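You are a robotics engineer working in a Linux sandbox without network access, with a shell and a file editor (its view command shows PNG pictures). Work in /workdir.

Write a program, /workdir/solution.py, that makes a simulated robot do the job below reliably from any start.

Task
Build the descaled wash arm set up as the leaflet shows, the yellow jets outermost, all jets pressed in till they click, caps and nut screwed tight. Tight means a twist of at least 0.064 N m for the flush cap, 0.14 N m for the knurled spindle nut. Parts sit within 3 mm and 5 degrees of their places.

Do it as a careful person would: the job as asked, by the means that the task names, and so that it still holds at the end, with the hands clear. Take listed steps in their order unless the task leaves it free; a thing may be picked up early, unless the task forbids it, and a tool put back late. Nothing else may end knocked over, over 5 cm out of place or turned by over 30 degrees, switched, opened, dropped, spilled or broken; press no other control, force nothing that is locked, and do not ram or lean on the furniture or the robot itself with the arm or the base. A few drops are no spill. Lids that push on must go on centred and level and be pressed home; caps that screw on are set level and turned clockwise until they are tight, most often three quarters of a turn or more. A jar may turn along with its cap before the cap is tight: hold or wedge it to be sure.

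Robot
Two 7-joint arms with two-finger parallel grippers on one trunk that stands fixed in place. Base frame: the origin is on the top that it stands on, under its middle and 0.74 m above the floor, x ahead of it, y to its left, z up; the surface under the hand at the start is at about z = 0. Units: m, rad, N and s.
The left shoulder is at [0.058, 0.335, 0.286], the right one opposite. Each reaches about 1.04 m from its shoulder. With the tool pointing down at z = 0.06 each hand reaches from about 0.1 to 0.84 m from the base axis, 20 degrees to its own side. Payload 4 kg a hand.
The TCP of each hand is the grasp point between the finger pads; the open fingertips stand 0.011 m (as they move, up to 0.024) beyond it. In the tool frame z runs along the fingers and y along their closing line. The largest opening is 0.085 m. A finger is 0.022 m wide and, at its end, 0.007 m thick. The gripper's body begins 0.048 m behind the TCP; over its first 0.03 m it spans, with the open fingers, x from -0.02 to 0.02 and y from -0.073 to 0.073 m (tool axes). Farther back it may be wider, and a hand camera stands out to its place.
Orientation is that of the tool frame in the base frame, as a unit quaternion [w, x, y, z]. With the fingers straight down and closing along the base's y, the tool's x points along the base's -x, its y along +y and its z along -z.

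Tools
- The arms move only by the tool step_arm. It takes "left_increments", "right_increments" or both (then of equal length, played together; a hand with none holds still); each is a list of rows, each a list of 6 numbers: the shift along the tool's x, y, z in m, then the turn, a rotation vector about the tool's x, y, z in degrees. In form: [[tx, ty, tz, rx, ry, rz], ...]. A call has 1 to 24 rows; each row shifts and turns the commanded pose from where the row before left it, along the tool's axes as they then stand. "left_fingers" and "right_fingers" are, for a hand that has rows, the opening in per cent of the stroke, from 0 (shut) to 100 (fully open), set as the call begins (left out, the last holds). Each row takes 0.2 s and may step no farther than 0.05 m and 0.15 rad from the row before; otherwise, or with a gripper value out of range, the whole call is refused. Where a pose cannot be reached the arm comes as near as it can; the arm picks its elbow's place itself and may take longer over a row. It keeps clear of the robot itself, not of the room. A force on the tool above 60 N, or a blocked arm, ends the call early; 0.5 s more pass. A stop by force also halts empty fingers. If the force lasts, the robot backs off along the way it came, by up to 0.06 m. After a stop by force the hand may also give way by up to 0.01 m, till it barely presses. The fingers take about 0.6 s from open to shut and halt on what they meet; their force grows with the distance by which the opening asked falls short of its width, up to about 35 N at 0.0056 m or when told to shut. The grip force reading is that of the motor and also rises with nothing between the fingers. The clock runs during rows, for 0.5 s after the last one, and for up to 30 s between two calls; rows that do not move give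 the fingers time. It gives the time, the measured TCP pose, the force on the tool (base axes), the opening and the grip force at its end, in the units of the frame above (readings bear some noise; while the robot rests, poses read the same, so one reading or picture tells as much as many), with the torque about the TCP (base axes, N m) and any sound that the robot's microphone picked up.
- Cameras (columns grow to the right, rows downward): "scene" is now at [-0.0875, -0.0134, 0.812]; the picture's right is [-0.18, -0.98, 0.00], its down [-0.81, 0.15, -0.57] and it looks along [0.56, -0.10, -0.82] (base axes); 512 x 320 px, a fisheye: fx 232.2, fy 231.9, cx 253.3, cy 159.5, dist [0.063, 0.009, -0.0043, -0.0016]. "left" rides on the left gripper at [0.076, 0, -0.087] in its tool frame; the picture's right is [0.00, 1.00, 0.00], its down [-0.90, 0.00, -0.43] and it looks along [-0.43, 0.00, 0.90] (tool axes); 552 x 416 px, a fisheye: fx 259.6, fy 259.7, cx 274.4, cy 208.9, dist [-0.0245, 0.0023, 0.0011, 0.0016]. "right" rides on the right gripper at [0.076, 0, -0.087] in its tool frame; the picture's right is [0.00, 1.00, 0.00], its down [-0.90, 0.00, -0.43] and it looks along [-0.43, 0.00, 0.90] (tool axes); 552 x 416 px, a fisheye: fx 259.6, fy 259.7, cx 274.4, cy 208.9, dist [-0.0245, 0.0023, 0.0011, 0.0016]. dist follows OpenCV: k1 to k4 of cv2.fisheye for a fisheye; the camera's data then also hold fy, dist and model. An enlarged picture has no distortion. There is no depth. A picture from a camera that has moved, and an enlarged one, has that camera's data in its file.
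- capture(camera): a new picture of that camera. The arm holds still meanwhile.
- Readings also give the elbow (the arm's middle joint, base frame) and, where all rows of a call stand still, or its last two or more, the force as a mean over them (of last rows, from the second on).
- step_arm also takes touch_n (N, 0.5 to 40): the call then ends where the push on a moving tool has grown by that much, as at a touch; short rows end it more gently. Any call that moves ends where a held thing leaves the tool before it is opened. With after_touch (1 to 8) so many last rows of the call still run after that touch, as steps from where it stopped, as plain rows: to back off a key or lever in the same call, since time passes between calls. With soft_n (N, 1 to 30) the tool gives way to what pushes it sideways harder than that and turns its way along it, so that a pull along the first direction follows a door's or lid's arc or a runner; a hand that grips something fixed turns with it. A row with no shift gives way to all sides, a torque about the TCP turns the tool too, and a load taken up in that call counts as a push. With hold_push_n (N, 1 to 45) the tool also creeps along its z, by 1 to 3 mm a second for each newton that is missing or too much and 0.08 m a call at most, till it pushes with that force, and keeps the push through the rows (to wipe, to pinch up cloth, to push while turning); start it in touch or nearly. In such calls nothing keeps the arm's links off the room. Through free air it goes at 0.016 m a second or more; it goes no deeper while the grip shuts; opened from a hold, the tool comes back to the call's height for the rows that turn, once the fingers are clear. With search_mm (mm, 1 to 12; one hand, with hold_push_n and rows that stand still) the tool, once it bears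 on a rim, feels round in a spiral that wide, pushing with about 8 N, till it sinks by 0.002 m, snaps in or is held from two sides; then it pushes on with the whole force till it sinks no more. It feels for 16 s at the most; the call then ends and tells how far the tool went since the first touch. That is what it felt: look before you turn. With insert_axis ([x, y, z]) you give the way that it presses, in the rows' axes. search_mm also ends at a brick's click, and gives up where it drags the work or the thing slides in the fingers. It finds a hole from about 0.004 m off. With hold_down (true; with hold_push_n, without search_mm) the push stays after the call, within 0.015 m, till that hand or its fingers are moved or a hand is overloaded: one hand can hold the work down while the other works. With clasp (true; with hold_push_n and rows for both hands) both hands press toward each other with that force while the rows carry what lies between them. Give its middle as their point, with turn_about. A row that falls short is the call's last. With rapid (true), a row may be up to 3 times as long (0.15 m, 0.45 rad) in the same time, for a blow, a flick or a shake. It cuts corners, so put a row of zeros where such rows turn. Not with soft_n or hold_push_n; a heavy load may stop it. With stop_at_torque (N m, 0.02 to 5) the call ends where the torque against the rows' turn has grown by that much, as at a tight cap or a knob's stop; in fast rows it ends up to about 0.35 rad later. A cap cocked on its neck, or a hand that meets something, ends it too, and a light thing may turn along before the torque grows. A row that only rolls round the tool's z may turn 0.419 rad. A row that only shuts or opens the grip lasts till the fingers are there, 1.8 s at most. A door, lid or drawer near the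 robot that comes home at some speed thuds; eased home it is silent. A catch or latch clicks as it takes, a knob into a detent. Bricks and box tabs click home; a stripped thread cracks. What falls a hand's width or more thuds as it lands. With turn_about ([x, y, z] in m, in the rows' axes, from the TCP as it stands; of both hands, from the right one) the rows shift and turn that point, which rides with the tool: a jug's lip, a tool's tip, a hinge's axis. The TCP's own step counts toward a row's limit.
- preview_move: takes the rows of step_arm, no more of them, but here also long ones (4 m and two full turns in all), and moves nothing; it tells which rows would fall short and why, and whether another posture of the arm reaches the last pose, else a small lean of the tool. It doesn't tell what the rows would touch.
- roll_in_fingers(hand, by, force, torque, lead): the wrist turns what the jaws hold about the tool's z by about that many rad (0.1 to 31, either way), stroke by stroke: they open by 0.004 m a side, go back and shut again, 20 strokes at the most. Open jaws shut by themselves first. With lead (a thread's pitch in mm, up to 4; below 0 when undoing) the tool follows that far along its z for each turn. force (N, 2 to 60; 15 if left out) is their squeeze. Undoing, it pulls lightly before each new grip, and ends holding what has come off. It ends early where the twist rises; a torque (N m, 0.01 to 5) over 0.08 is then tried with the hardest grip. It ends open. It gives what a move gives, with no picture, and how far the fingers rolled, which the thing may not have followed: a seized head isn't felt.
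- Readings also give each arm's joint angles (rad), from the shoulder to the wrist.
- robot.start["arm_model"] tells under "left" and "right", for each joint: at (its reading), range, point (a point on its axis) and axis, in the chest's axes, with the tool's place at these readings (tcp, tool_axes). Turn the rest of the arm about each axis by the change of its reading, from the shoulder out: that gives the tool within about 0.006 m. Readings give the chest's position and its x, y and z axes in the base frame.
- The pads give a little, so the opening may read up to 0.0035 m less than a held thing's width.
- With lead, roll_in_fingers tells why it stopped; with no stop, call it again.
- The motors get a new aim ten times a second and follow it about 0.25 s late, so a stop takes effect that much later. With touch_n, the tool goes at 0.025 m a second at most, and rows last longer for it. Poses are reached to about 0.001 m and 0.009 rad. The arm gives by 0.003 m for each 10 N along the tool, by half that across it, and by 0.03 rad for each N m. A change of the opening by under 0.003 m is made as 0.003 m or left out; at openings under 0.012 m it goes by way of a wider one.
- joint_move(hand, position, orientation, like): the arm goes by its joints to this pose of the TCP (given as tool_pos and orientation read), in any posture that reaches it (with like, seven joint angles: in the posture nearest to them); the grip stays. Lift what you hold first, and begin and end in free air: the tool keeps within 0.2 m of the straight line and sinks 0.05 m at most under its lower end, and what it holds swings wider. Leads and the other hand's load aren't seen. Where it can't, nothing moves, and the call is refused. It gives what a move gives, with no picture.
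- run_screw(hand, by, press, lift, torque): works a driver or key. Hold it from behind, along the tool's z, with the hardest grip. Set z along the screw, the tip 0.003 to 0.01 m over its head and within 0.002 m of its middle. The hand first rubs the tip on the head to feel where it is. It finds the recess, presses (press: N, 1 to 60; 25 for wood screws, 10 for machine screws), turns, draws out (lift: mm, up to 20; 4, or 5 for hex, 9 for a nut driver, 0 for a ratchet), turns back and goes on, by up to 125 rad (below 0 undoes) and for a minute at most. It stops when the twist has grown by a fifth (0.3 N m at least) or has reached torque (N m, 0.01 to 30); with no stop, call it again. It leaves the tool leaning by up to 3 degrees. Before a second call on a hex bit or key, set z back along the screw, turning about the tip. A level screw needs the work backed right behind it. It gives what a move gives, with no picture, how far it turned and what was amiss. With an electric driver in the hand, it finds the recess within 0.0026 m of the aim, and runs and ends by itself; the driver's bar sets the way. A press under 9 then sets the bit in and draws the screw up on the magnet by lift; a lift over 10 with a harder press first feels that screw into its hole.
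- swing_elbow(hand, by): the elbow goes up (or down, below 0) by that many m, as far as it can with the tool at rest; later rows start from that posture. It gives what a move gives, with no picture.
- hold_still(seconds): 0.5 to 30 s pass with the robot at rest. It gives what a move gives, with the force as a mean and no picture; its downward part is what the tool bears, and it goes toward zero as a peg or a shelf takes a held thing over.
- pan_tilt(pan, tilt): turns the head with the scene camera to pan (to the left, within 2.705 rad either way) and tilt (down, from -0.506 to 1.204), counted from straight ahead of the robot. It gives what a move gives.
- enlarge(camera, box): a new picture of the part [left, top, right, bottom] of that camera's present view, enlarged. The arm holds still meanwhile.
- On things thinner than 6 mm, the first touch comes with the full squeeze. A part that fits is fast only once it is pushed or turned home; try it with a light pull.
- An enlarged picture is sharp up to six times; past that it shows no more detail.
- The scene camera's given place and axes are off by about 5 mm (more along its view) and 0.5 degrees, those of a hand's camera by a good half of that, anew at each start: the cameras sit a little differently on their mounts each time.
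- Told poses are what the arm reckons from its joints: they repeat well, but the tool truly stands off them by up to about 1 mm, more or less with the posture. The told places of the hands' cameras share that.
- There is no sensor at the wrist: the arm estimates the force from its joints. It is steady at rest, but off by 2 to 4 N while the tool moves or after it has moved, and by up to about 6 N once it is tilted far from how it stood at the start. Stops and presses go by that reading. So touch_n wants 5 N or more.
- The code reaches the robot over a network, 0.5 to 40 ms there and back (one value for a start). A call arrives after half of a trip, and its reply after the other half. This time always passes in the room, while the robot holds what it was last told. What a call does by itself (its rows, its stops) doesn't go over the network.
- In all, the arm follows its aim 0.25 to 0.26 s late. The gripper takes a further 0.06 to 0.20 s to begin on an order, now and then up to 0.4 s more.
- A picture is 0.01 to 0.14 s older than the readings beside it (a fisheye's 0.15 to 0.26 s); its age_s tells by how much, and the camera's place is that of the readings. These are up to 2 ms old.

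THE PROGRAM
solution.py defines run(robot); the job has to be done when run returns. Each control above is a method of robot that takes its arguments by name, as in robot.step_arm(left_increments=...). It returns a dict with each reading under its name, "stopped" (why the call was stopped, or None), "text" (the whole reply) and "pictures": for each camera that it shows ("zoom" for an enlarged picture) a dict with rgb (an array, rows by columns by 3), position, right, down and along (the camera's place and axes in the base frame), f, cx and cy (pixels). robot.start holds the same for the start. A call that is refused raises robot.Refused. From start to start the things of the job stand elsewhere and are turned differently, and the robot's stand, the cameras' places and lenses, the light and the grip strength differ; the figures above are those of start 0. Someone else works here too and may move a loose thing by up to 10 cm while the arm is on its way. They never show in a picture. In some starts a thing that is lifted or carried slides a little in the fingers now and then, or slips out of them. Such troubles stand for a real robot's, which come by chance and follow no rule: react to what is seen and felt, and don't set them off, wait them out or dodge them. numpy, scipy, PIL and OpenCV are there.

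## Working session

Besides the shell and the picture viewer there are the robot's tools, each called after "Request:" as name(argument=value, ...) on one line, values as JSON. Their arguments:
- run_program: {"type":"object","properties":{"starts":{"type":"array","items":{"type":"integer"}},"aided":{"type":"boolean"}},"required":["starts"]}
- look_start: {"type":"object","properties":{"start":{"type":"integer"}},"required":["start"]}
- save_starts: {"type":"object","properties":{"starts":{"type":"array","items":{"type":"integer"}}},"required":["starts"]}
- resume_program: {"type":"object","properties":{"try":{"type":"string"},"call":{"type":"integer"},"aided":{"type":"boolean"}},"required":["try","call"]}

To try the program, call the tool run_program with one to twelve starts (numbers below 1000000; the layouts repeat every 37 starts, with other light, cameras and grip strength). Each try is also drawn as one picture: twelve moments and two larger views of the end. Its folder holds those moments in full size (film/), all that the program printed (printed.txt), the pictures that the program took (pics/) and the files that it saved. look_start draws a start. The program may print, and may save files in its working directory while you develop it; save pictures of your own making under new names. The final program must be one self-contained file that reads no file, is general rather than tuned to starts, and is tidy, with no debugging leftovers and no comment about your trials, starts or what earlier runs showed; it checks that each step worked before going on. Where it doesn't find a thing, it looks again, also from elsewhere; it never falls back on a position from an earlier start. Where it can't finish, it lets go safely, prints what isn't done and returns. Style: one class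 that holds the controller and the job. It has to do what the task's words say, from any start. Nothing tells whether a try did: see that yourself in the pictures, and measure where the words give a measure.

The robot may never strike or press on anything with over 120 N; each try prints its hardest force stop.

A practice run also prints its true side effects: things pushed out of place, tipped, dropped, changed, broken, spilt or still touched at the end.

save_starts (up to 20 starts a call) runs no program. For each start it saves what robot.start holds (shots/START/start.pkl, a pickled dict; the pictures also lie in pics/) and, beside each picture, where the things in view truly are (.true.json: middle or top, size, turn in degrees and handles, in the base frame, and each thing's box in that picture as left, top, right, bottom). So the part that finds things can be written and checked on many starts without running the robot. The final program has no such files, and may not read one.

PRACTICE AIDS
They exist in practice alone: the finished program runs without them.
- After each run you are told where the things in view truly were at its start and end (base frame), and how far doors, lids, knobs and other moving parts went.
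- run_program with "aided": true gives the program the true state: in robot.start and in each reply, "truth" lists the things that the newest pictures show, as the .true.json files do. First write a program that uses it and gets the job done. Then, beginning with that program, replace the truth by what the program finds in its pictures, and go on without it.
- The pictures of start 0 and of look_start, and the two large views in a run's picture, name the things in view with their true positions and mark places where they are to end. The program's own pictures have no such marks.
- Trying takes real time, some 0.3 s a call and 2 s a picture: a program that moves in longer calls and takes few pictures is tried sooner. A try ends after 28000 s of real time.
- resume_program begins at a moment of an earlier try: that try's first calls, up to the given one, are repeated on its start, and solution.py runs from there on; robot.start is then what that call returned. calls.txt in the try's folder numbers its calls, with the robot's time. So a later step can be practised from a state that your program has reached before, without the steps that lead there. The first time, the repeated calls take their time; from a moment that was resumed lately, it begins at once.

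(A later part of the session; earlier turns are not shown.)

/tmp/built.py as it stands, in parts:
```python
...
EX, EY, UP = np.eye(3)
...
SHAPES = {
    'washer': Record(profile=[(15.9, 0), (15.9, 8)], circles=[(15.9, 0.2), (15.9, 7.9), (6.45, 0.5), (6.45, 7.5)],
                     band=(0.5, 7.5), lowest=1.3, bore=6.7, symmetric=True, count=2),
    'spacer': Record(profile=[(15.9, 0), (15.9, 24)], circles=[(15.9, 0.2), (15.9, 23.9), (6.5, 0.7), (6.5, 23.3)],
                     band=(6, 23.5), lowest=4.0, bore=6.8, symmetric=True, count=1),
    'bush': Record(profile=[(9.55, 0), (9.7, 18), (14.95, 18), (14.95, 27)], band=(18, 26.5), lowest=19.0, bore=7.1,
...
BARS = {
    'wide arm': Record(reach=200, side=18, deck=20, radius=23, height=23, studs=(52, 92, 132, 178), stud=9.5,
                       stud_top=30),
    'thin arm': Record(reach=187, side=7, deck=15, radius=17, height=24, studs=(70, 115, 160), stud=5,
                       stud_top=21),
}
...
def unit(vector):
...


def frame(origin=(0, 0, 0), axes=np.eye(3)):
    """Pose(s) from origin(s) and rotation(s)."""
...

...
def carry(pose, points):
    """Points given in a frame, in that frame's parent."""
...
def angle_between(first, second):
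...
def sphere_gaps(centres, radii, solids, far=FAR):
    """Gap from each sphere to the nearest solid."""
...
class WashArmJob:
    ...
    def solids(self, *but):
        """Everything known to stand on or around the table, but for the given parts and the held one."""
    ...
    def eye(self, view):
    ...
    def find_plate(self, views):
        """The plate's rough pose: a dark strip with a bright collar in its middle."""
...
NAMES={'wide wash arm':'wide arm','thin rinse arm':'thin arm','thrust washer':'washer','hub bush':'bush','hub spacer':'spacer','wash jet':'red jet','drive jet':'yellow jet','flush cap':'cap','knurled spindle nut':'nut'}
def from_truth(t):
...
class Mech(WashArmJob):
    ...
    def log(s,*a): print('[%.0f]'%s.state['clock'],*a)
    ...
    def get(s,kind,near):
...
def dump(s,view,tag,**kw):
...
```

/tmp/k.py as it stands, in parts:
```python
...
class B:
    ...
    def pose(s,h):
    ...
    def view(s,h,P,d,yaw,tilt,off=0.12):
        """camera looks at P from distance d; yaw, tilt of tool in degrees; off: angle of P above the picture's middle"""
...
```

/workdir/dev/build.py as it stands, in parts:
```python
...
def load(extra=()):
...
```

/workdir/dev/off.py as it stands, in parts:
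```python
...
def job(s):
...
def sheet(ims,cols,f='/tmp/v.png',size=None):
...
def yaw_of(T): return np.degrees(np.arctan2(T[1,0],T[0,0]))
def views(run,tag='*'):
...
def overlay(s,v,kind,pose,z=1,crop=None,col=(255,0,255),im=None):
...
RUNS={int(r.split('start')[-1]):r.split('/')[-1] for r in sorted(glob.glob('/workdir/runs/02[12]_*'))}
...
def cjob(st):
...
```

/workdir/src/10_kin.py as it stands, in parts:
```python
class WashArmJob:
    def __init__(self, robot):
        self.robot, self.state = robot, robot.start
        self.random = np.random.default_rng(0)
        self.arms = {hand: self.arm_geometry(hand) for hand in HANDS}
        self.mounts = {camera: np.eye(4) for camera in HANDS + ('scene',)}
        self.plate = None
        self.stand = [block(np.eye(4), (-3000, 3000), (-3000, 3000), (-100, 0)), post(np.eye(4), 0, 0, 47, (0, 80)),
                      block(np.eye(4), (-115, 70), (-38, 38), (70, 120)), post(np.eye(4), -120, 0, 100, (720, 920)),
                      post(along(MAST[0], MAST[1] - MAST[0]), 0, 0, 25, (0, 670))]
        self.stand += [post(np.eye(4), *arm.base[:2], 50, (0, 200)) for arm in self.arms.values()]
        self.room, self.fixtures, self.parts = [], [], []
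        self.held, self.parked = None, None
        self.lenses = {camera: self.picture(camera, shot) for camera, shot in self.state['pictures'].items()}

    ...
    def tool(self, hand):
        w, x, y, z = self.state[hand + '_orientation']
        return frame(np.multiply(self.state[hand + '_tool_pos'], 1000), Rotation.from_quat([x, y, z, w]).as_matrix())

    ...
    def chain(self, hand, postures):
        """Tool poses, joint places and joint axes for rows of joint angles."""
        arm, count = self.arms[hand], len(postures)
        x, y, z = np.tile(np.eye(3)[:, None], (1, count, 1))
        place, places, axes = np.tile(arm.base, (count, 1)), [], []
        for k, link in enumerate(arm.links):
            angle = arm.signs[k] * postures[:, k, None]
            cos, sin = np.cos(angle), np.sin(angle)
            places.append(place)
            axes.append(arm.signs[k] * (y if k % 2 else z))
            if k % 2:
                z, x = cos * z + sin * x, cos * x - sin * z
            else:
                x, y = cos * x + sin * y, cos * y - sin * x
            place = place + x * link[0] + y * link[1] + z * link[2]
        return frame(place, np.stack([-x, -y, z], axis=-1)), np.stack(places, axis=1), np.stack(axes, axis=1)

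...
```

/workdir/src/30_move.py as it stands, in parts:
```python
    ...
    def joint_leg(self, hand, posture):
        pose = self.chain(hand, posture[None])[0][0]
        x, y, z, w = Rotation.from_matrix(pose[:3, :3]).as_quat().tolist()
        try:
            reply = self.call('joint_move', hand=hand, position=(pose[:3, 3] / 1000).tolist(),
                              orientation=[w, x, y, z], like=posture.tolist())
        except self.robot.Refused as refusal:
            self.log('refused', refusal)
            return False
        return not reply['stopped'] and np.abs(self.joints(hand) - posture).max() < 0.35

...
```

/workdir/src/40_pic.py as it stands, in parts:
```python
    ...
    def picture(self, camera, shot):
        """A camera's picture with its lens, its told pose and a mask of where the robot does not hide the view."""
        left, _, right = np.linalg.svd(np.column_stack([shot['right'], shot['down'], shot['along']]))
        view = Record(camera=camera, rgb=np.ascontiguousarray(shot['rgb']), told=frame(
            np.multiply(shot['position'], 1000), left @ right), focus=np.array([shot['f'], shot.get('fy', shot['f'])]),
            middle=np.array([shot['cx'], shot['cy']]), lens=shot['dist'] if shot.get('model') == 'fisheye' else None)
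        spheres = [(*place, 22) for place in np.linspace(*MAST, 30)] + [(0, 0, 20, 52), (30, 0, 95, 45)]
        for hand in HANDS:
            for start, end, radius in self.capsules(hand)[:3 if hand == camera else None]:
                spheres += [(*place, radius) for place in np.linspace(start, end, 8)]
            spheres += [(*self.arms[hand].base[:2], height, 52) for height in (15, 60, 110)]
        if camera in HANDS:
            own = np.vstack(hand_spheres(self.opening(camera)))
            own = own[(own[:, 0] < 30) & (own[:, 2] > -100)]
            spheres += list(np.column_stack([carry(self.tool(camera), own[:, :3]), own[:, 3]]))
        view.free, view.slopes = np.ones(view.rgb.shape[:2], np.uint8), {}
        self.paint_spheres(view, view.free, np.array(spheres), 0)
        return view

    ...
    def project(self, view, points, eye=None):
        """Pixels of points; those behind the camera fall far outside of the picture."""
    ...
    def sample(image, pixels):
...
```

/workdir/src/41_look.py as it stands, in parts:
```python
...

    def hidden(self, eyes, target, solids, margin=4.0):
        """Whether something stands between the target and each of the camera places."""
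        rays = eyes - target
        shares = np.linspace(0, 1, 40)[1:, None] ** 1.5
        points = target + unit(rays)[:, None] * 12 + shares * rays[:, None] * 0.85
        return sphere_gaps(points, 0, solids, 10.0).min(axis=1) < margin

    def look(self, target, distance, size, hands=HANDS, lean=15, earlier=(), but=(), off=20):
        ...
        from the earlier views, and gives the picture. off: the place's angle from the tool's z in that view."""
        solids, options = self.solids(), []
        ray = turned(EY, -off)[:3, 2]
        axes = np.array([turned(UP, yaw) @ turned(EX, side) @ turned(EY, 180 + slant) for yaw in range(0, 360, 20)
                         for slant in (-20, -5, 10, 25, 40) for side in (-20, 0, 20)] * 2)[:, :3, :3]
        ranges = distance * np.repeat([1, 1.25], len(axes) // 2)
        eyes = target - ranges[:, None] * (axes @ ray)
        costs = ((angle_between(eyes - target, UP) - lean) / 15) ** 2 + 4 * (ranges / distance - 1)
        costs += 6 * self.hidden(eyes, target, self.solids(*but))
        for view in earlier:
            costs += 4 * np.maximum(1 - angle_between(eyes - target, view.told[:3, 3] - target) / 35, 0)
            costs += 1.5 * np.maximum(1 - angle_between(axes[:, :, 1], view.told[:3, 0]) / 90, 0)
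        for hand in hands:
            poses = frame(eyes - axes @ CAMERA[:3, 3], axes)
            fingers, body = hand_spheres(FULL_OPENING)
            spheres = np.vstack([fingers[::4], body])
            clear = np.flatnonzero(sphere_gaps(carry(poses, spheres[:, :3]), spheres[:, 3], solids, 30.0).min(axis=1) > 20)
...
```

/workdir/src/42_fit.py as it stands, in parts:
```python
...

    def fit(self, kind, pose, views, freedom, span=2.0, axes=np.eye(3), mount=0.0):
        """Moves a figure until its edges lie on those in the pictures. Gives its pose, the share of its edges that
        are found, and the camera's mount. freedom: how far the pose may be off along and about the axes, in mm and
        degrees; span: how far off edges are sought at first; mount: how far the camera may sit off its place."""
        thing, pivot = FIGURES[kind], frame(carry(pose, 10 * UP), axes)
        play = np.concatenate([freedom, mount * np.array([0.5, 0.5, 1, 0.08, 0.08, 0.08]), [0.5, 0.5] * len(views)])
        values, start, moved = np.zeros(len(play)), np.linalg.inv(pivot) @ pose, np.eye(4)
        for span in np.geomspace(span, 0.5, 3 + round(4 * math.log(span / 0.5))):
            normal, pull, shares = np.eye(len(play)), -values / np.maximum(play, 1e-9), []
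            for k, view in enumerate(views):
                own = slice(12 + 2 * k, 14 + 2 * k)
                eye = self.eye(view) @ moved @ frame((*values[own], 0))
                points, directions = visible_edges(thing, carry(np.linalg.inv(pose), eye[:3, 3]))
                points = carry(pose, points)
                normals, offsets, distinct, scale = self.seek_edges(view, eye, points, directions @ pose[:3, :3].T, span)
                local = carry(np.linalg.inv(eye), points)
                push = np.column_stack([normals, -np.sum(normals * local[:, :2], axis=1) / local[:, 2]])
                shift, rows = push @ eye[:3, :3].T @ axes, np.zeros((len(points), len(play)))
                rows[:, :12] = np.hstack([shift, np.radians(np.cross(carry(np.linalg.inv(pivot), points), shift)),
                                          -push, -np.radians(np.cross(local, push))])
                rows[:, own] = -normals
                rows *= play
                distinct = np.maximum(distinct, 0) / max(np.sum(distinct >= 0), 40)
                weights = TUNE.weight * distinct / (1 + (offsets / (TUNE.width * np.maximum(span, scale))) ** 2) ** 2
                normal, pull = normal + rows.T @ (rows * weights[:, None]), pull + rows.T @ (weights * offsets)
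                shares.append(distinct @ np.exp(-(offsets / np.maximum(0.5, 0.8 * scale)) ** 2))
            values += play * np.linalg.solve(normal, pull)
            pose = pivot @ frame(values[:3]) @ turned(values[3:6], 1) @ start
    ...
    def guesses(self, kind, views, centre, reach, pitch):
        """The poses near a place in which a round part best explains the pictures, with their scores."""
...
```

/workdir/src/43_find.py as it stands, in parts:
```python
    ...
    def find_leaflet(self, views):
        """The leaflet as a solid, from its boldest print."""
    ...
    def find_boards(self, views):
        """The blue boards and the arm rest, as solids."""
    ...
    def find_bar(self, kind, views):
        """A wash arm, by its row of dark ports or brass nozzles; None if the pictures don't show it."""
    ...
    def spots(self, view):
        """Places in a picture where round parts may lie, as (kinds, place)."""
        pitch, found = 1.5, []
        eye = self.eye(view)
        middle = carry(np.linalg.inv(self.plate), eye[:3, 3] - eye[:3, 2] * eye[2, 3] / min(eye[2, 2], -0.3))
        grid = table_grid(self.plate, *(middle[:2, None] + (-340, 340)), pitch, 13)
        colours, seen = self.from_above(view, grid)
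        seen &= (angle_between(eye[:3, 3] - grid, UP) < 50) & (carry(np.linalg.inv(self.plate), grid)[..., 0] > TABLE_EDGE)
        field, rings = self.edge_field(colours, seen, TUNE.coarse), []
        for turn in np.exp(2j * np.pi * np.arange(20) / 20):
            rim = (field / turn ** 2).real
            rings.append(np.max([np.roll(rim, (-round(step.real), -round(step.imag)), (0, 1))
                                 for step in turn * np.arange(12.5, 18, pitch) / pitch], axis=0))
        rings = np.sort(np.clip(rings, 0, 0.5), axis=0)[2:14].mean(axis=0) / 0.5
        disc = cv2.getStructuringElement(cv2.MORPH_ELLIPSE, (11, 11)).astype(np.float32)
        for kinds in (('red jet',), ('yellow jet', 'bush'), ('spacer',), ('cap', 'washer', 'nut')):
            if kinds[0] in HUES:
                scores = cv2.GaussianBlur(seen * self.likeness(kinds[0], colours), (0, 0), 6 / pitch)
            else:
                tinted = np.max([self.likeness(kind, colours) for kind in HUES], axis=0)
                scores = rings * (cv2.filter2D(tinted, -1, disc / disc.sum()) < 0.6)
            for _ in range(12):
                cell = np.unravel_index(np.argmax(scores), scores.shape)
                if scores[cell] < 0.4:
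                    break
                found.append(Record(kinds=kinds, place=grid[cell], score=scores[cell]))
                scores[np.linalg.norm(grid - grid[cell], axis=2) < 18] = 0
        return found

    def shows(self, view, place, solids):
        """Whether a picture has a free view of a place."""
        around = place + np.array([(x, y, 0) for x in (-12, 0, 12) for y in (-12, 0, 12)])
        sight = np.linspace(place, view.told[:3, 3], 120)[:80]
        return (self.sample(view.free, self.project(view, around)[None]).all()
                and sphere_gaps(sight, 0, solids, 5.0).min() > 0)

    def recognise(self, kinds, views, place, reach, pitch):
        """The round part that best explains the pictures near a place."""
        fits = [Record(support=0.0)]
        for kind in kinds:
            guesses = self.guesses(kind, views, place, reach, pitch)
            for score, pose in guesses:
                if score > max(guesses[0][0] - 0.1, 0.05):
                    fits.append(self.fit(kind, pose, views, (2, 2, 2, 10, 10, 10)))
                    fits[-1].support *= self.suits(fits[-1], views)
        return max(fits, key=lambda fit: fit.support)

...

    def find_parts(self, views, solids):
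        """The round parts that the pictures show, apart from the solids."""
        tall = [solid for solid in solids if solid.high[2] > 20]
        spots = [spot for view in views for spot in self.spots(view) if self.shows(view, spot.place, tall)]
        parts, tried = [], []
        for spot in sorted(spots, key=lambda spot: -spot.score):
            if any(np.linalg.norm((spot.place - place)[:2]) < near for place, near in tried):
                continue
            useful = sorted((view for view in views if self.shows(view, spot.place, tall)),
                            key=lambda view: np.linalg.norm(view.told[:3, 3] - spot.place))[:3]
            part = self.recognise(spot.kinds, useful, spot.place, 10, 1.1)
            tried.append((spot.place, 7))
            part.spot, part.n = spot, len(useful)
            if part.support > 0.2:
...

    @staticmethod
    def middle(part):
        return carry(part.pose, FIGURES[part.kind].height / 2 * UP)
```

View /tmp/v.png

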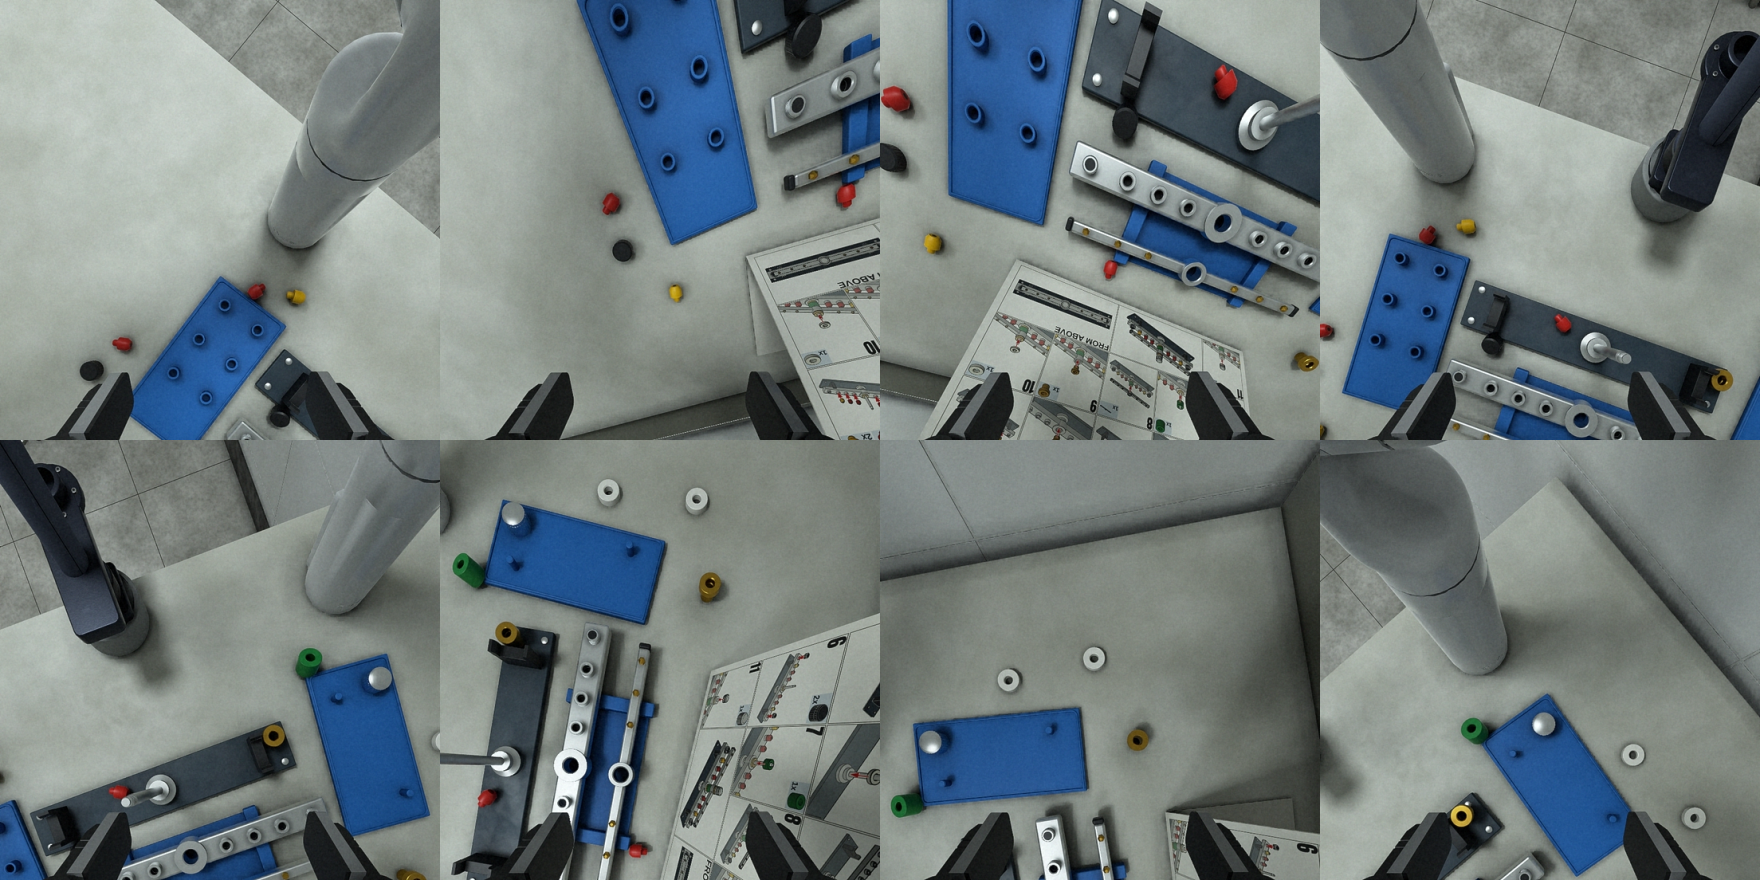

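```bash
cd /workdir; python3 - <<'E'
import re
p='src/43_find.py'; t=open(p).read()
a=t.index('    def find_parts(self'); b=t.index('    @staticmethod\n    def middle')
t=t[:a]+'''    def find_spots(self, views):
        """The places where the pictures agree that a round part may lie, the likeliest first."""
        tall = [solid for solid in self.solids() if solid.high[2] > 20]
        spots = [spot for view in views for spot in self.spots(view) if self.shows(view, spot.place, tall)]
        found = []
        while spots:
            first = max(spots, key=lambda spot: spot.score)
            same = [spot.kinds == first.kinds and np.linalg.norm(spot.place - first.place) < 19 for spot in spots]
            peers, spots = list(itertools.compress(spots, same)), list(itertools.compress(spots, np.logical_not(same)))
            place = np.average([spot.place for spot in peers], 0, [spot.score / spot.slant ** 2 for spot in peers])
            witnesses = sum(self.shows(view, place, tall) for view in views)
            score = sum(spot.score for spot in peers) / (max(witnesses, len(peers)) + 0.3)
            found.append(Record(kinds=first.kinds, place=place, score=score))
        return sorted(found, key=lambda spot: -spot.score)

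'''+t[b:]
t=t.replace("found.append(Record(kinds=kinds, place=grid[cell], score=scores[cell]))","found.append(Record(kinds=kinds, place=grid[cell], score=scores[cell],\n                                    slant=10 + angle_between(eye[:3, 3] - grid[cell], UP)))")
open(p,'w').write(t)
E
cat > /tmp/c.py <<'E'
from off import *
import os
for st,r in list(RUNS.items())[int(sys.argv[1])::2]:
    if st in (2,4): continue
    s=cjob(st); vs=views(r,'sweep'); truth=[Record(kind=k,pose=p) for k,p in map(from_truth,pickle.load(open(f'/workdir/runs/{r}/known.pkl','rb')))]
    f=f'/tmp/fix{st}.pkl'
    if not os.path.exists(f): pickle.dump((s.find_leaflet(vs)+s.find_boards(vs),[s.find_bar(k,vs) for k in BARS]),open(f,'wb'))
    s.fixtures,s.parts=pickle.load(open(f,'rb')); inv=np.linalg.inv(s.plate)
    t=time.time(); ps=s.find_spots(vs); good=[];bad=[]
    for p in ps:
        m=[q for q in truth if q.kind in p.kinds and np.linalg.norm((s.middle(q)-p.place)[:2])<16 and not hasattr(q,'hit')]
        if m:
            m[0].hit=1; good.append((round(float(p.score),2),m[0].kind,round(float(np.linalg.norm((s.middle(m[0])-p.place)[:2])),1)))
        else: bad.append((p.kinds[0],round(float(p.score),2),carry(inv,p.place)[:2].round()))
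    print(st,'true',sorted(good)[:4],'maxerr',max(g[2] for g in good),'\n   false',len(bad),str(bad[:6]).replace('array',''),'\n   missed',[(q.kind,carry(inv,s.middle(q)).round()) for q in truth if q.kind in SHAPES and not hasattr(q,'hit')],'t %.1f'%(time.time()-t),flush=True)
E
(./pp /tmp/c.py 0 > /tmp/o0 2>&1 & ./pp /tmp/c.py 1 > /tmp/o1 2>&1; wait); cat /tmp/o0 /tmp/o1
```

```text
1 true [(0.6, 'bush', 1.4), (0.64, 'bush', 9.4), (0.65, 'spacer', 1.7), (0.69, 'red jet', 1.4)] maxerr 9.4 
   false 24 [('cap', 0.73, ([-169.,   47.])), ('cap', 0.72, ([  63., -423.])), ('cap', 0.7, ([ 231., -308.])), ('cap', 0.66, ([ 118., -418.])), ('cap', 0.63, ([-87., 556.])), ('cap', 0.59, ([ 152., -134.]))] 
   missed [] t 2.2
20 true [(0.43, 'cap', 2.7), (0.61, 'nut', 3.5), (0.68, 'spacer', 6.7), (0.69, 'red jet', 1.7)] maxerr 7.6 
   false 32 [('cap', 0.77, ([   1., -415.])), ('cap', 0.7, ([-137.,   -1.])), ('cap', 0.58, ([ -40., -411.])), ('cap', 0.55, ([-158.,  340.])), ('cap', 0.52, ([167., 134.])), ('cap', 0.52, ([ 269., -535.]))] 
   missed [] t 2.4
22 true [(0.53, 'red jet', 2.8), (0.57, 'yellow jet', 3.0), (0.59, 'bush', 4.3), (0.6, 'red jet', 2.4)] maxerr 5.9 
   false 33 [('cap', 0.81, ([ 234., -367.])), ('cap', 0.71, ([-115.,   52.])), ('cap', 0.66, ([ 161., -401.])), ('cap', 0.66, ([ -64., -147.])), ('cap', 0.54, ([ -93., -643.])), ('cap', 0.53, ([ -84., -587.]))] 
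   missed [] t 2.3
3 true [(0.51, 'red jet', 1.1), (0.63, 'bush', 2.1), (0.66, 'spacer', 2.4), (0.71, 'bush', 1.3)] maxerr 4.8 
   false 23 [('cap', 0.75, ([-170.,   52.])), ('cap', 0.56, ([ -57., -162.])), ('cap', 0.55, ([ 142., -127.])), ('cap', 0.52, ([-258., -441.])), ('yellow jet', 0.36, ([ 89., 423.])), ('cap', 0.33, ([ 123., -387.]))] 
   missed [] t 2.3
7 true [(0.61, 'spacer', 1.6), (0.65, 'bush', 1.8), (0.66, 'bush', 4.1), (0.7, 'red jet', 1.6)] maxerr 4.6 
   false 29 [('cap', 0.85, ([ 236., -253.])), ('cap', 0.83, ([-167.,  153.])), ('cap', 0.77, ([  44., -379.])), ('cap', 0.68, ([-181.,  204.])), ('cap', 0.68, ([143., 219.])), ('cap', 0.48, ([-91., -33.]))] 
   missed [] t 2.4
14 true [(0.47, 'washer', 5.6), (0.52, 'bush', 1.6), (0.67, 'spacer', 2.1), (0.69, 'bush', 3.7)] maxerr 5.6 
   false 27 [('cap', 0.87, ([ -59., -305.])), ('cap', 0.72, ([ -61., -167.])), ('cap', 0.69, ([-137., -254.])), ('cap', 0.65, ([ 55., 196.])), ('cap', 0.62, ([  27., -535.])), ('cap', 0.5, ([-101.,  384.]))] 
   missed [] t 2.4
21 true [(0.6, 'bush', 1.3), (0.61, 'washer', 5.2), (0.63, 'bush', 1.2), (0.69, 'spacer', 8.6)] maxerr 8.6 
   false 33 [('cap', 0.73, ([ 189., -386.])), ('cap', 0.72, ([-167.,  148.])), ('cap', 0.7, ([-176.,   95.])), ('cap', 0.64, ([ 130., -216.])), ('cap', 0.59, ([-264.,  224.])), ('cap', 0.51, ([-141.,  582.]))] 
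   missed [] t 2.4
24 true [(0.58, 'nut', 6.0), (0.62, 'red jet', 1.9), (0.65, 'spacer', 2.8), (0.67, 'bush', 1.7)] maxerr 7.6 
   false 28 [('cap', 0.74, ([  45., -213.])), ('cap', 0.74, ([-165.,   -5.])), ('cap', 0.72, ([ 140., -394.])), ('cap', 0.62, ([ 209., -422.])), ('cap', 0.55, ([-68., 558.])), ('cap', 0.51, ([-109., -329.]))] 
   missed [] t 2.2
5 true [(0.6, 'nut', 3.8), (0.62, 'spacer', 0.7), (0.62, 'yellow jet', 3.0), (0.65, 'bush', 1.7)] maxerr 6.9 
   false 28 [('cap', 0.79, ([ -72., -357.])), ('cap', 0.66, ([121., 193.])), ('cap', 0.65, ([ -75., -289.])), ('cap', 0.57, ([ -82., -587.])), ('cap', 0.54, ([ -93., -638.])), ('cap', 0.53, ([-96., -25.]))] 
   missed [] t 2.3
9 true [(0.61, 'washer', 5.1), (0.61, 'washer', 5.8), (0.62, 'bush', 2.1), (0.63, 'bush', 8.0)] maxerr 9.8 
   false 37 [('cap', 0.9, ([-23., 185.])), ('cap', 0.78, ([ 264., -341.])), ('cap', 0.75, ([-167.,   53.])), ('cap', 0.74, ([ 116., -381.])), ('cap', 0.7, ([ -72., -279.])), ('spacer', 0.59, ([-87., 262.]))] 
   missed [] t 2.4
```

```bash
cd /workdir; cat > /tmp/a.py <<'E'
from off import *
import os
pl=pickle.load(open('/workdir/dev/plates.pkl','rb')); print(type(pl), list(pl.items())[:1] if isinstance(pl,dict) else pl[:1])
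for st in range(25):
    if not os.path.exists(f'/workdir/shots/{st}/start.pkl'): continue
    s=job(st); sc,P=s.find_plate(s.lenses.values()); seen={}
    for c in ['scene','right','left']:
        for t in json.load(open(f'/workdir/shots/{st}/pics/000_{c}.true.json'))['things']:
            if t['name'] in NAMES: seen[(t['name'],tuple(t['centre']))]=t
    inv=np.linalg.inv(P); o=''
    for t in seen.values():
        k,p=from_truth(t)
        if k in BARS: q=inv@p; o+=f" {k} {q[:3,3].round()} yaw {(yaw_of(q)+90)%180-90:.0f} tilt {t.get('tilt')}"
    print(st,P[:2,3].round(),round(yaw_of(P)),len(seen),o)
print(s.arms['left'].limits.T,s.arms['left'].signs)
E
./pp /tmp/a.py; grep -h "snap" runs/*/printed.txt | head -3; grep -h -i "rolled" runs/*/printed.txt | head -4 | cut -c1-400
```

```text
<class 'dict'> [(0, array([[  1.,   0.,   0., 262.],
       [  0.,   1.,   0., -20.],
       [  0.,   0.,   1.,   0.],
       [  0.,   0.,   0.,   1.]]))]
0 [262. -20.] 0 16  wide arm [111. -10.  14.] yaw -3 tilt 0 thin arm [181. -14.  14.] yaw -3 tilt 0
1 [258. -20.] 0 16  wide arm [-72. -23.   5.] yaw -7 tilt 7 thin arm [85. 22. 14.] yaw 10 tilt 0
2 [262. -20.] 0 16  wide arm [126.   0.  14.] yaw 1 tilt 0 thin arm [196.   2.  14.] yaw 1 tilt 0
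3 [262. -16.] 0 16  wide arm [93.  4. 14.] yaw 0 tilt 0 thin arm [163.   4.  14.] yaw 0 tilt 0
4 [258.  80.] 0 16  wide arm [100.   0.  14.] yaw 0 tilt 0 thin arm [196.  -3.   9.] yaw 6 tilt 3
5 [ 262. -116.] 0 16  wide arm [106. -13.  14.] yaw -2 tilt 0 thin arm [176. -15.  14.] yaw -2 tilt 0
6 [258.  80.] 0 16  wide arm [ 93. -10.  14.] yaw 0 tilt 0 thin arm [163. -10.  14.] yaw 0 tilt 0
7 [ 258. -120.] 0 16  wide arm [132.  18.  14.] yaw -2 tilt 0 thin arm [202.  15.  14.] yaw -2 tilt 0
8 [262.  32.] 0 16  wide arm [119.   9.  14.] yaw -3 tilt 0 thin arm [188.   5.  14.] yaw -3 tilt 0
9 [258. -16.] 0 16  wide arm [104.   7.  14.] yaw -1 tilt 0 thin arm [174.   6.  14.] yaw -1 tilt 0
10 [262. 284.] 0 16  wide arm [105.  11.  14.] yaw -10 tilt 0 thin arm [174.  -1.  14.] yaw -10 tilt 0
11 [ 262. -124.] 0 16  wide arm [117.   8.  14.] yaw 1 tilt 0 thin arm [208.  27.  14.] yaw 1 tilt 0
12 [258. 480.] 0 16  wide arm [100.   0.  14.] yaw 0 tilt 0 thin arm [170.   0.  14.] yaw 0 tilt 0
13 [218.  32.] 0 16  wide arm [104.   7.  14.] yaw 2 tilt 0 thin arm [174.   9.  14.] yaw 2 tilt 0
14 [450. 372.] -45 16  wide arm [103.  -1.  14.] yaw 0 tilt 0 thin arm [173.  -1.  14.] yaw 0 tilt 0
15 [262.  84.] 0 16  wide arm [109.   7.  14.] yaw -6 tilt 0 thin arm [179.  -1.  14.] yaw -6 tilt 0
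16 [258. 276.] 0 16  wide arm [108.   0.  14.] yaw -3 tilt 0 thin arm [177.  -4.  14.] yaw -3 tilt 0
17 [262. -20.] 0 16  wide arm [108.  16.  14.] yaw 2 tilt 0 thin arm [178.  18.  14.] yaw 2 tilt 0
18 [262. -20.] 0 16  wide arm [114.  16.  14.] yaw 0 tilt 0 thin arm [184.  16.  14.] yaw 0 tilt 0
19 [ 262. -124.] 0 16  wide arm [109. -10.  14.] yaw -9 tilt 0 thin arm [178. -21.  14.] yaw -9 tilt 0
20 [210.  80.] 0 16  wide arm [122.  -3.  14.] yaw 1 tilt 0 thin arm [192.  -2.  14.] yaw 1 tilt 0
21 [ 262. -116.] 0 16  wide arm [96. -4. 14.] yaw 0 tilt 0 thin arm [166.  -4.  14.] yaw 0 tilt 0
22 [210. -16.] 0 16  wide arm [117. -15.  14.] yaw 1 tilt 0 thin arm [206.  13.  14.] yaw -1 tilt 0
23 [262. -20.] 0 16  wide arm [-107.   28.    0.] yaw 9 tilt 0 thin arm [ 96. -40.  13.] yaw 33 tilt 1
24 [258.  28.] 0 16  wide arm [100.   2.  14.] yaw 0 tilt 0 thin arm [170.   2.  14.] yaw 0 tilt 0
[[-3.05 -2.2  -3.05  0.03 -3.05 -2.04 -3.05]
 [ 3.05  2.2   3.05  2.53  3.05  2.04  3.05]] [-1.  1.  1.  1.  1.  1.  1.]
    g=w.spin@s.held.grip; s.travel(h,w.posture); s.settle(h,raised(g,12)); s.tell(h,'over'); s.snap(h)
[212] push [ 259.2 -150.5  109.2] F [-2.4 -0.6 16.8] M [-0.03, 0.03, 0.0] gap 0.0 grip 25.3  ['heard: snap']
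[246] rolled [ 261.8 -197.4   88.9] F [-1.7 -1.1 -0.1] M [0.1, -0.23, 0.17] gap 41.6 grip 0.0  ['fingers rolled: 0.995', 'strokes: 1']
[ 0.16  0.34 -0.53  2.44  0.43  0.43 -1.27] ['left_mean force', 'right_mean force', 'fingers rolled', 'strokes']
[254] rolled [ 259.9 -198.4   88.4] F [-0.7 -0.3  1.6] M [0.03, -0.26, 0.01] gap 41.6 grip 0.1  ['fingers rolled: 2.007', 'strokes: 2']
[ 0.81  0.29  0.28  2.48 -0.21  0.39 -2.57] ['left_mean force', 'right_mean force', 'fingers rolled', 'strokes']
```

```bash
cd /workdir; python3 - <<'E'
def sub(p,a,b,n=1):
    t=open(p).read(); assert t.count(a)>=1,(p,a); open(p,'w').write(t.replace(a,b) if n==0 else t.replace(a,b,n))
# per-hand offsets
sub('src/10_kin.py',"        self.plate = None\n","        self.offsets = {camera: np.zeros(3) for camera in self.mounts}  # how far told places are off\n        self.plate = None\n")
sub('src/10_kin.py',"        return frame(np.multiply(self.state[hand + '_tool_pos'], 1000), Rotation.from_quat([x, y, z, w]).as_matrix())",
"        return frame(np.multiply(self.state[hand + '_tool_pos'], 1000) - self.offsets[hand],\n                     Rotation.from_quat([x, y, z, w]).as_matrix())")
sub('src/10_kin.py',"np.tile(arm.base, (count, 1))","np.tile(arm.base - self.offsets[hand], (count, 1))")
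sub('src/30_move.py',"position=(pose[:3, 3] / 1000).tolist(),","position=((pose[:3, 3] + self.offsets[hand]) / 1000).tolist(),")
sub('src/30_move.py',"        except self.robot.Refused as refusal:\n            self.log('refused', refusal)\n","        except self.robot.Refused:\n")
sub('src/40_pic.py',"""        view = Record(camera=camera, rgb=np.ascontiguousarray(shot['rgb']), told=frame(
            np.multiply(shot['position'], 1000), left @ right), focus=np.array([shot['f'], shot.get('fy', shot['f'])]),
            middle=np.array([shot['cx'], shot['cy']]), lens=shot['dist'] if shot.get('model') == 'fisheye' else None)
""","""        view = Record(camera=camera, rgb=np.ascontiguousarray(shot['rgb']),
                      told=frame(np.multiply(shot['position'], 1000) - self.offsets[camera], left @ right),
                      focus=np.array([shot['f'], shot.get('fy', shot['f'])]), middle=np.array([shot['cx'], shot['cy']]),
                      lens=shot['dist'] if shot.get('model') == 'fisheye' else None)
""")
# occlusion in fits
sub('src/42_fit.py',"span=2.0, axes=np.eye(3), mount=0.0):","span=2.0, axes=np.eye(3), mount=0.0, solids=()):")
sub('src/42_fit.py',"mount: how far the camera may sit off its place.\"\"\"","mount: how far the camera may sit off its place;\n        solids: what may hide edges.\"\"\"")
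sub('src/42_fit.py',"""                points = carry(pose, points)
                normals,""","""                points = carry(pose, points)
                free = ~self.hidden(eye[:3, 3], points, solids, 0.0)
                if not free.any():
                    shares.append(0.0)
                    continue
                points, directions = points[free], directions[free]
                normals,""")
sub('src/41_look.py','''    def hidden(self, eyes, target, solids, margin=4.0):
        """Whether something stands between the target and each of the camera places."""
        rays = eyes - target
        shares = np.linspace(0, 1, 40)[1:, None] ** 1.5
        points = target + unit(rays)[:, None] * 12 + shares * rays[:, None] * 0.85
        return sphere_gaps(points, 0, solids, 10.0).min(axis=1) < margin
''','''    @staticmethod
    def hidden(eyes, targets, solids, margin):
        """For camera places and targets, whether something comes within the margin of the line of sight."""
        rays = eyes - targets
        points = np.reshape(targets, (-1, 1, 3)) + (3 + 2 * margin) * unit(rays)[:, None]
        points = points + 0.8 * np.linspace(0, 1, 32)[:, None] ** 2 * rays[:, None]
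        return sphere_gaps(points, 0, solids, margin + 1).min(axis=1) < margin
''')
sub('src/41_look.py',"self.hidden(eyes, target, self.solids(*but))","self.hidden(eyes, target, self.solids(*but), 4.0)")
sub('src/43_find.py',"""        sight = np.linspace(place, view.told[:3, 3], 120)[:80]
        return (self.sample(view.free, self.project(view, around)[None]).all()
                and sphere_gaps(sight, 0, solids, 5.0).min() > 0)""","""        return (self.sample(view.free, self.project(view, around)[None]).all()
                and not self.hidden(view.told[None, :3, 3], place, solids, 0.0)[0])""")
sub('src/43_find.py',"def recognise(self, kinds, views, place, reach, pitch):","def recognise(self, kinds, views, place, solids):")
sub('src/43_find.py',"self.guesses(kind, views, place, reach, pitch)","self.guesses(kind, views, place, 13, 0.8)")
sub('src/43_find.py',"self.fit(kind, pose, views, (2, 2, 2, 10, 10, 10)))","self.fit(kind, pose, views, (2, 2, 2, 10, 10, 10), solids=solids))")
sub('src/43_find.py',"if score > max(guesses[0][0] - 0.1, 0.05):","if score > max(guesses[0][0] - 0.15, 0.0):")
E
cat > /tmp/c.py <<'E'
from off import *
for st,r in list(RUNS.items())[int(sys.argv[1])::2]:
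    if st in (2,4): continue
    s=cjob(st); vs=views(r,'part'); s.fixtures,s.parts=pickle.load(open(f'/tmp/fix{st}.pkl','rb')); t=time.time(); o=[]
    for n in sorted({v.number for v in vs}):
        m=[v for v in vs if v.number==n]; k=m[0].kind; tr=Record(kind=k,pose=m[0].pose)
        if k in BARS: continue
        kinds=[g for g in (('red jet',), ('yellow jet', 'bush'), ('spacer',), ('cap', 'washer', 'nut')) if k in g][0]
        c=s.middle(tr)+s.random.uniform(-6,6,3); c[2]=13
        fs=[s.recognise([q],m,c,s.solids()) for q in kinds]; f=fs[kinds.index(k)]; other=max([g.support for g in fs if g is not f]+[0])
        if f.support==0: print('  none',st,k); continue
        e=np.linalg.norm(s.middle(f)-s.middle(tr)); a=angle_between(f.pose[:3,2],UP); b=angle_between(tr.pose[:3,2],UP)
        if SHAPES[k].symmetric: a,b=min(a,180-a),min(b,180-b)
        o.append(f.support)
        if e>2 or abs(a-b)>4 or f.support<0.6 or other>f.support-0.12: print('  ',st,n,k,'sup %.2f other %.2f e %.1f tilt %.0f true %.0f'%(f.support,other,e,a,b))
        for v in m: v.slopes={}
    print(st,np.sort(o),'%.0fs'%(time.time()-t),flush=True)
E
(./pp /tmp/c.py 0 > /tmp/o0 2>&1 & ./pp /tmp/c.py 1 > /tmp/o1 2>&1; wait); cat /tmp/o0 /tmp/o1
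```

```text
   1 3 washer sup 0.94 other 0.94 e 0.8 tilt 1 true 0
   1 5 bush sup 0.63 other 0.31 e 2.2 tilt 7 true 0
1 [0.63 0.72 0.73 0.76 0.77 0.77 0.77 0.77 0.8  0.81 0.85 0.87 0.93 0.94] 10s
   20 11 red jet sup 0.39 other 0.00 e 4.1 tilt 34 true 90
20 [0.39 0.7  0.73 0.73 0.74 0.74 0.75 0.77 0.81 0.82 0.85 0.88 0.92 0.92] 10s
22 [0.67 0.71 0.71 0.72 0.73 0.76 0.78 0.82 0.84 0.85 0.86 0.88 0.91 0.94] 10s
   3 2 washer sup 0.94 other 0.95 e 1.1 tilt 1 true 0
   3 3 washer sup 0.95 other 0.96 e 0.6 tilt 1 true 0
3 [0.69 0.7  0.73 0.73 0.76 0.78 0.78 0.82 0.84 0.84 0.85 0.9  0.94 0.95] 10s
   7 2 washer sup 0.94 other 0.96 e 1.8 tilt 1 true 0
   7 15 nut sup 0.84 other 0.40 e 2.6 tilt 0 true 0
7 [0.71 0.72 0.74 0.75 0.75 0.76 0.8  0.84 0.85 0.86 0.87 0.88 0.92 0.94] 10s
   14 3 washer sup 0.92 other 0.83 e 1.2 tilt 1 true 0
14 [0.68 0.73 0.74 0.74 0.75 0.76 0.77 0.8  0.82 0.83 0.88 0.89 0.92 0.92] 11s
   21 3 washer sup 0.94 other 0.94 e 1.4 tilt 1 true 0
   21 12 yellow jet sup 0.72 other 0.25 e 2.2 tilt 90 true 90
   21 15 nut sup 0.43 other 0.40 e 1.8 tilt 20 true 24
21 [0.43 0.72 0.72 0.73 0.74 0.74 0.74 0.76 0.81 0.82 0.87 0.9  0.91 0.94] 10s
   24 3 washer sup 0.93 other 0.95 e 0.8 tilt 1 true 0
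24 [0.71 0.71 0.72 0.74 0.74 0.75 0.76 0.77 0.8  0.81 0.83 0.88 0.92 0.93] 10s
   5 15 nut sup 0.58 other 0.35 e 1.8 tilt 8 true 0
5 [0.58 0.7  0.71 0.73 0.74 0.75 0.75 0.75 0.76 0.8  0.8  0.87 0.88 0.92] 10s
   9 15 nut sup 0.72 other 0.42 e 2.3 tilt 2 true 0
9 [0.69 0.69 0.7  0.72 0.74 0.75 0.75 0.76 0.76 0.79 0.84 0.91 0.93 0.93] 10s
```

```bash
cd /workdir; cat > /tmp/a.py <<'E'
from off import *
ims=[]
for st,n in ((20,11),(21,15),(5,15),(1,5),(7,15),(9,15)):
    s=cjob(st); m=[v for v in views(RUNS[st],'part') if v.number==n]; s.fixtures,s.parts=pickle.load(open(f'/tmp/fix{st}.pkl','rb'))
    k=m[0].kind; tr=Record(kind=k,pose=m[0].pose); c=s.middle(tr); c[2]=13
    g=s.guesses(k,m,c,13,0.8); print(st,n,k,s.middle(tr),tr.pose[:3,2])
    for sc,p in g:
        f=s.fit(k,p,m,(2,2,2,10,10,10),solids=s.solids()); print('   %.2f %.2f'%(sc,f.support),s.middle(f),f.pose[:3,2])
    f=s.fit(k,tr.pose,m,(2,2,2,10,10,10),solids=s.solids()); print('   from truth %.2f'%f.support,s.middle(f),f.pose[:3,2])
    f=s.recognise([k],m,c,s.solids())
    for v in m: ims.append(overlay(s,v,k,f.pose)[126:426,126:426])
sheet(ims,4,size=400)
E
./pp /tmp/a.py
```

```text
20 11 red jet [231.   43.   19.5] [-0.92 -0.39  0.  ]
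   0.33 0.40 [229.81  42.49  15.86] [-0.51 -0.3   0.81]
   0.32 0.37 [227.83  41.53  20.53] [ 0.57 -0.   -0.82]
   0.31 0.36 [228.26  41.39  20.45] [ 0.01  0.25 -0.97]
   0.30 0.30 [227.69  41.87  21.78] [ 0.17 -0.26 -0.95]
   from truth 0.73 [231.48  42.97  19.87] [-0.92 -0.4   0.01]
21 15 nut [424. 109.  16.] [0.3  0.28 0.91]
   0.38 0.57 [422.46 107.92  17.52] [ 0.14 -0.33  0.94]
   0.34 0.25 [422.94 100.73  28.69] [-0.19 -0.69  0.7 ]
   0.32 0.27 [423.   104.05  23.47] [ 0.04  0.86 -0.51]
   0.29 0.31 [425.54 102.07  27.78] [ 0.32 -0.56  0.76]
   from truth 0.31 [424.15 109.25  16.56] [0.2  0.35 0.92]
5 15 nut [117. -54.  11.] [0. 0. 1.]
   0.41 0.56 [117.26 -52.86  12.53] [ 0.17 -0.    0.99]
   0.37 0.58 [117.61 -53.1   12.18] [-0.03  0.07  1.  ]
   0.36 0.35 [119.79 -49.56  14.48] [-0.09 -0.24  0.97]
   0.36 0.41 [116.22 -52.88  10.06] [-0.19  0.01 -0.98]
   from truth 0.77 [117.54 -52.96  11.74] [-0. -0.  1.]
1 5 bush [342. 252.  22.] [0. 0. 1.]
   0.37 0.65 [342.81 252.61  22.48] [-0.01 -0.07  1.  ]
   0.33 0.61 [343.3  250.58  23.01] [-0.06  0.07  1.  ]
   0.32 0.49 [339.9  252.56  25.45] [ 0.2  -0.12  0.97]
   0.30 0.49 [340.57 254.6   25.4 ] [ 0.28 -0.37  0.89]
   from truth 0.85 [342.53 251.71  21.53] [-0. -0.  1.]
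7 15 nut [475. 285.  11.] [-0.  0.  1.]
   0.48 0.84 [474.55 286.91  12.67] [ 0. -0.  1.]
   0.37 0.71 [474.56 286.86   9.62] [-0.  0. -1.]
   0.37 0.34 [472.58 287.55  17.4 ] [ 0.4  -0.19  0.9 ]
   0.36 0.36 [474.2  286.05  16.4 ] [0.38 0.21 0.9 ]
   from truth 0.84 [474.57 286.83  12.84] [ 0. -0.  1.]
9 15 nut [220. 326.  19.] [ 0. -0.  1.]
   0.47 0.57 [220.51 328.53  18.11] [-0.1  -0.2   0.97]
   0.43 0.53 [217.07 326.78  17.25] [0.26 0.01 0.97]
   0.39 0.45 [223.16 325.56  28.37] [ 0.59 -0.17  0.79]
   0.36 0.74 [219.73 326.31  20.76] [-0.01  0.02  1.  ]
   from truth 0.84 [219.52 326.55  20.04] [ 0. -0.  1.]
```

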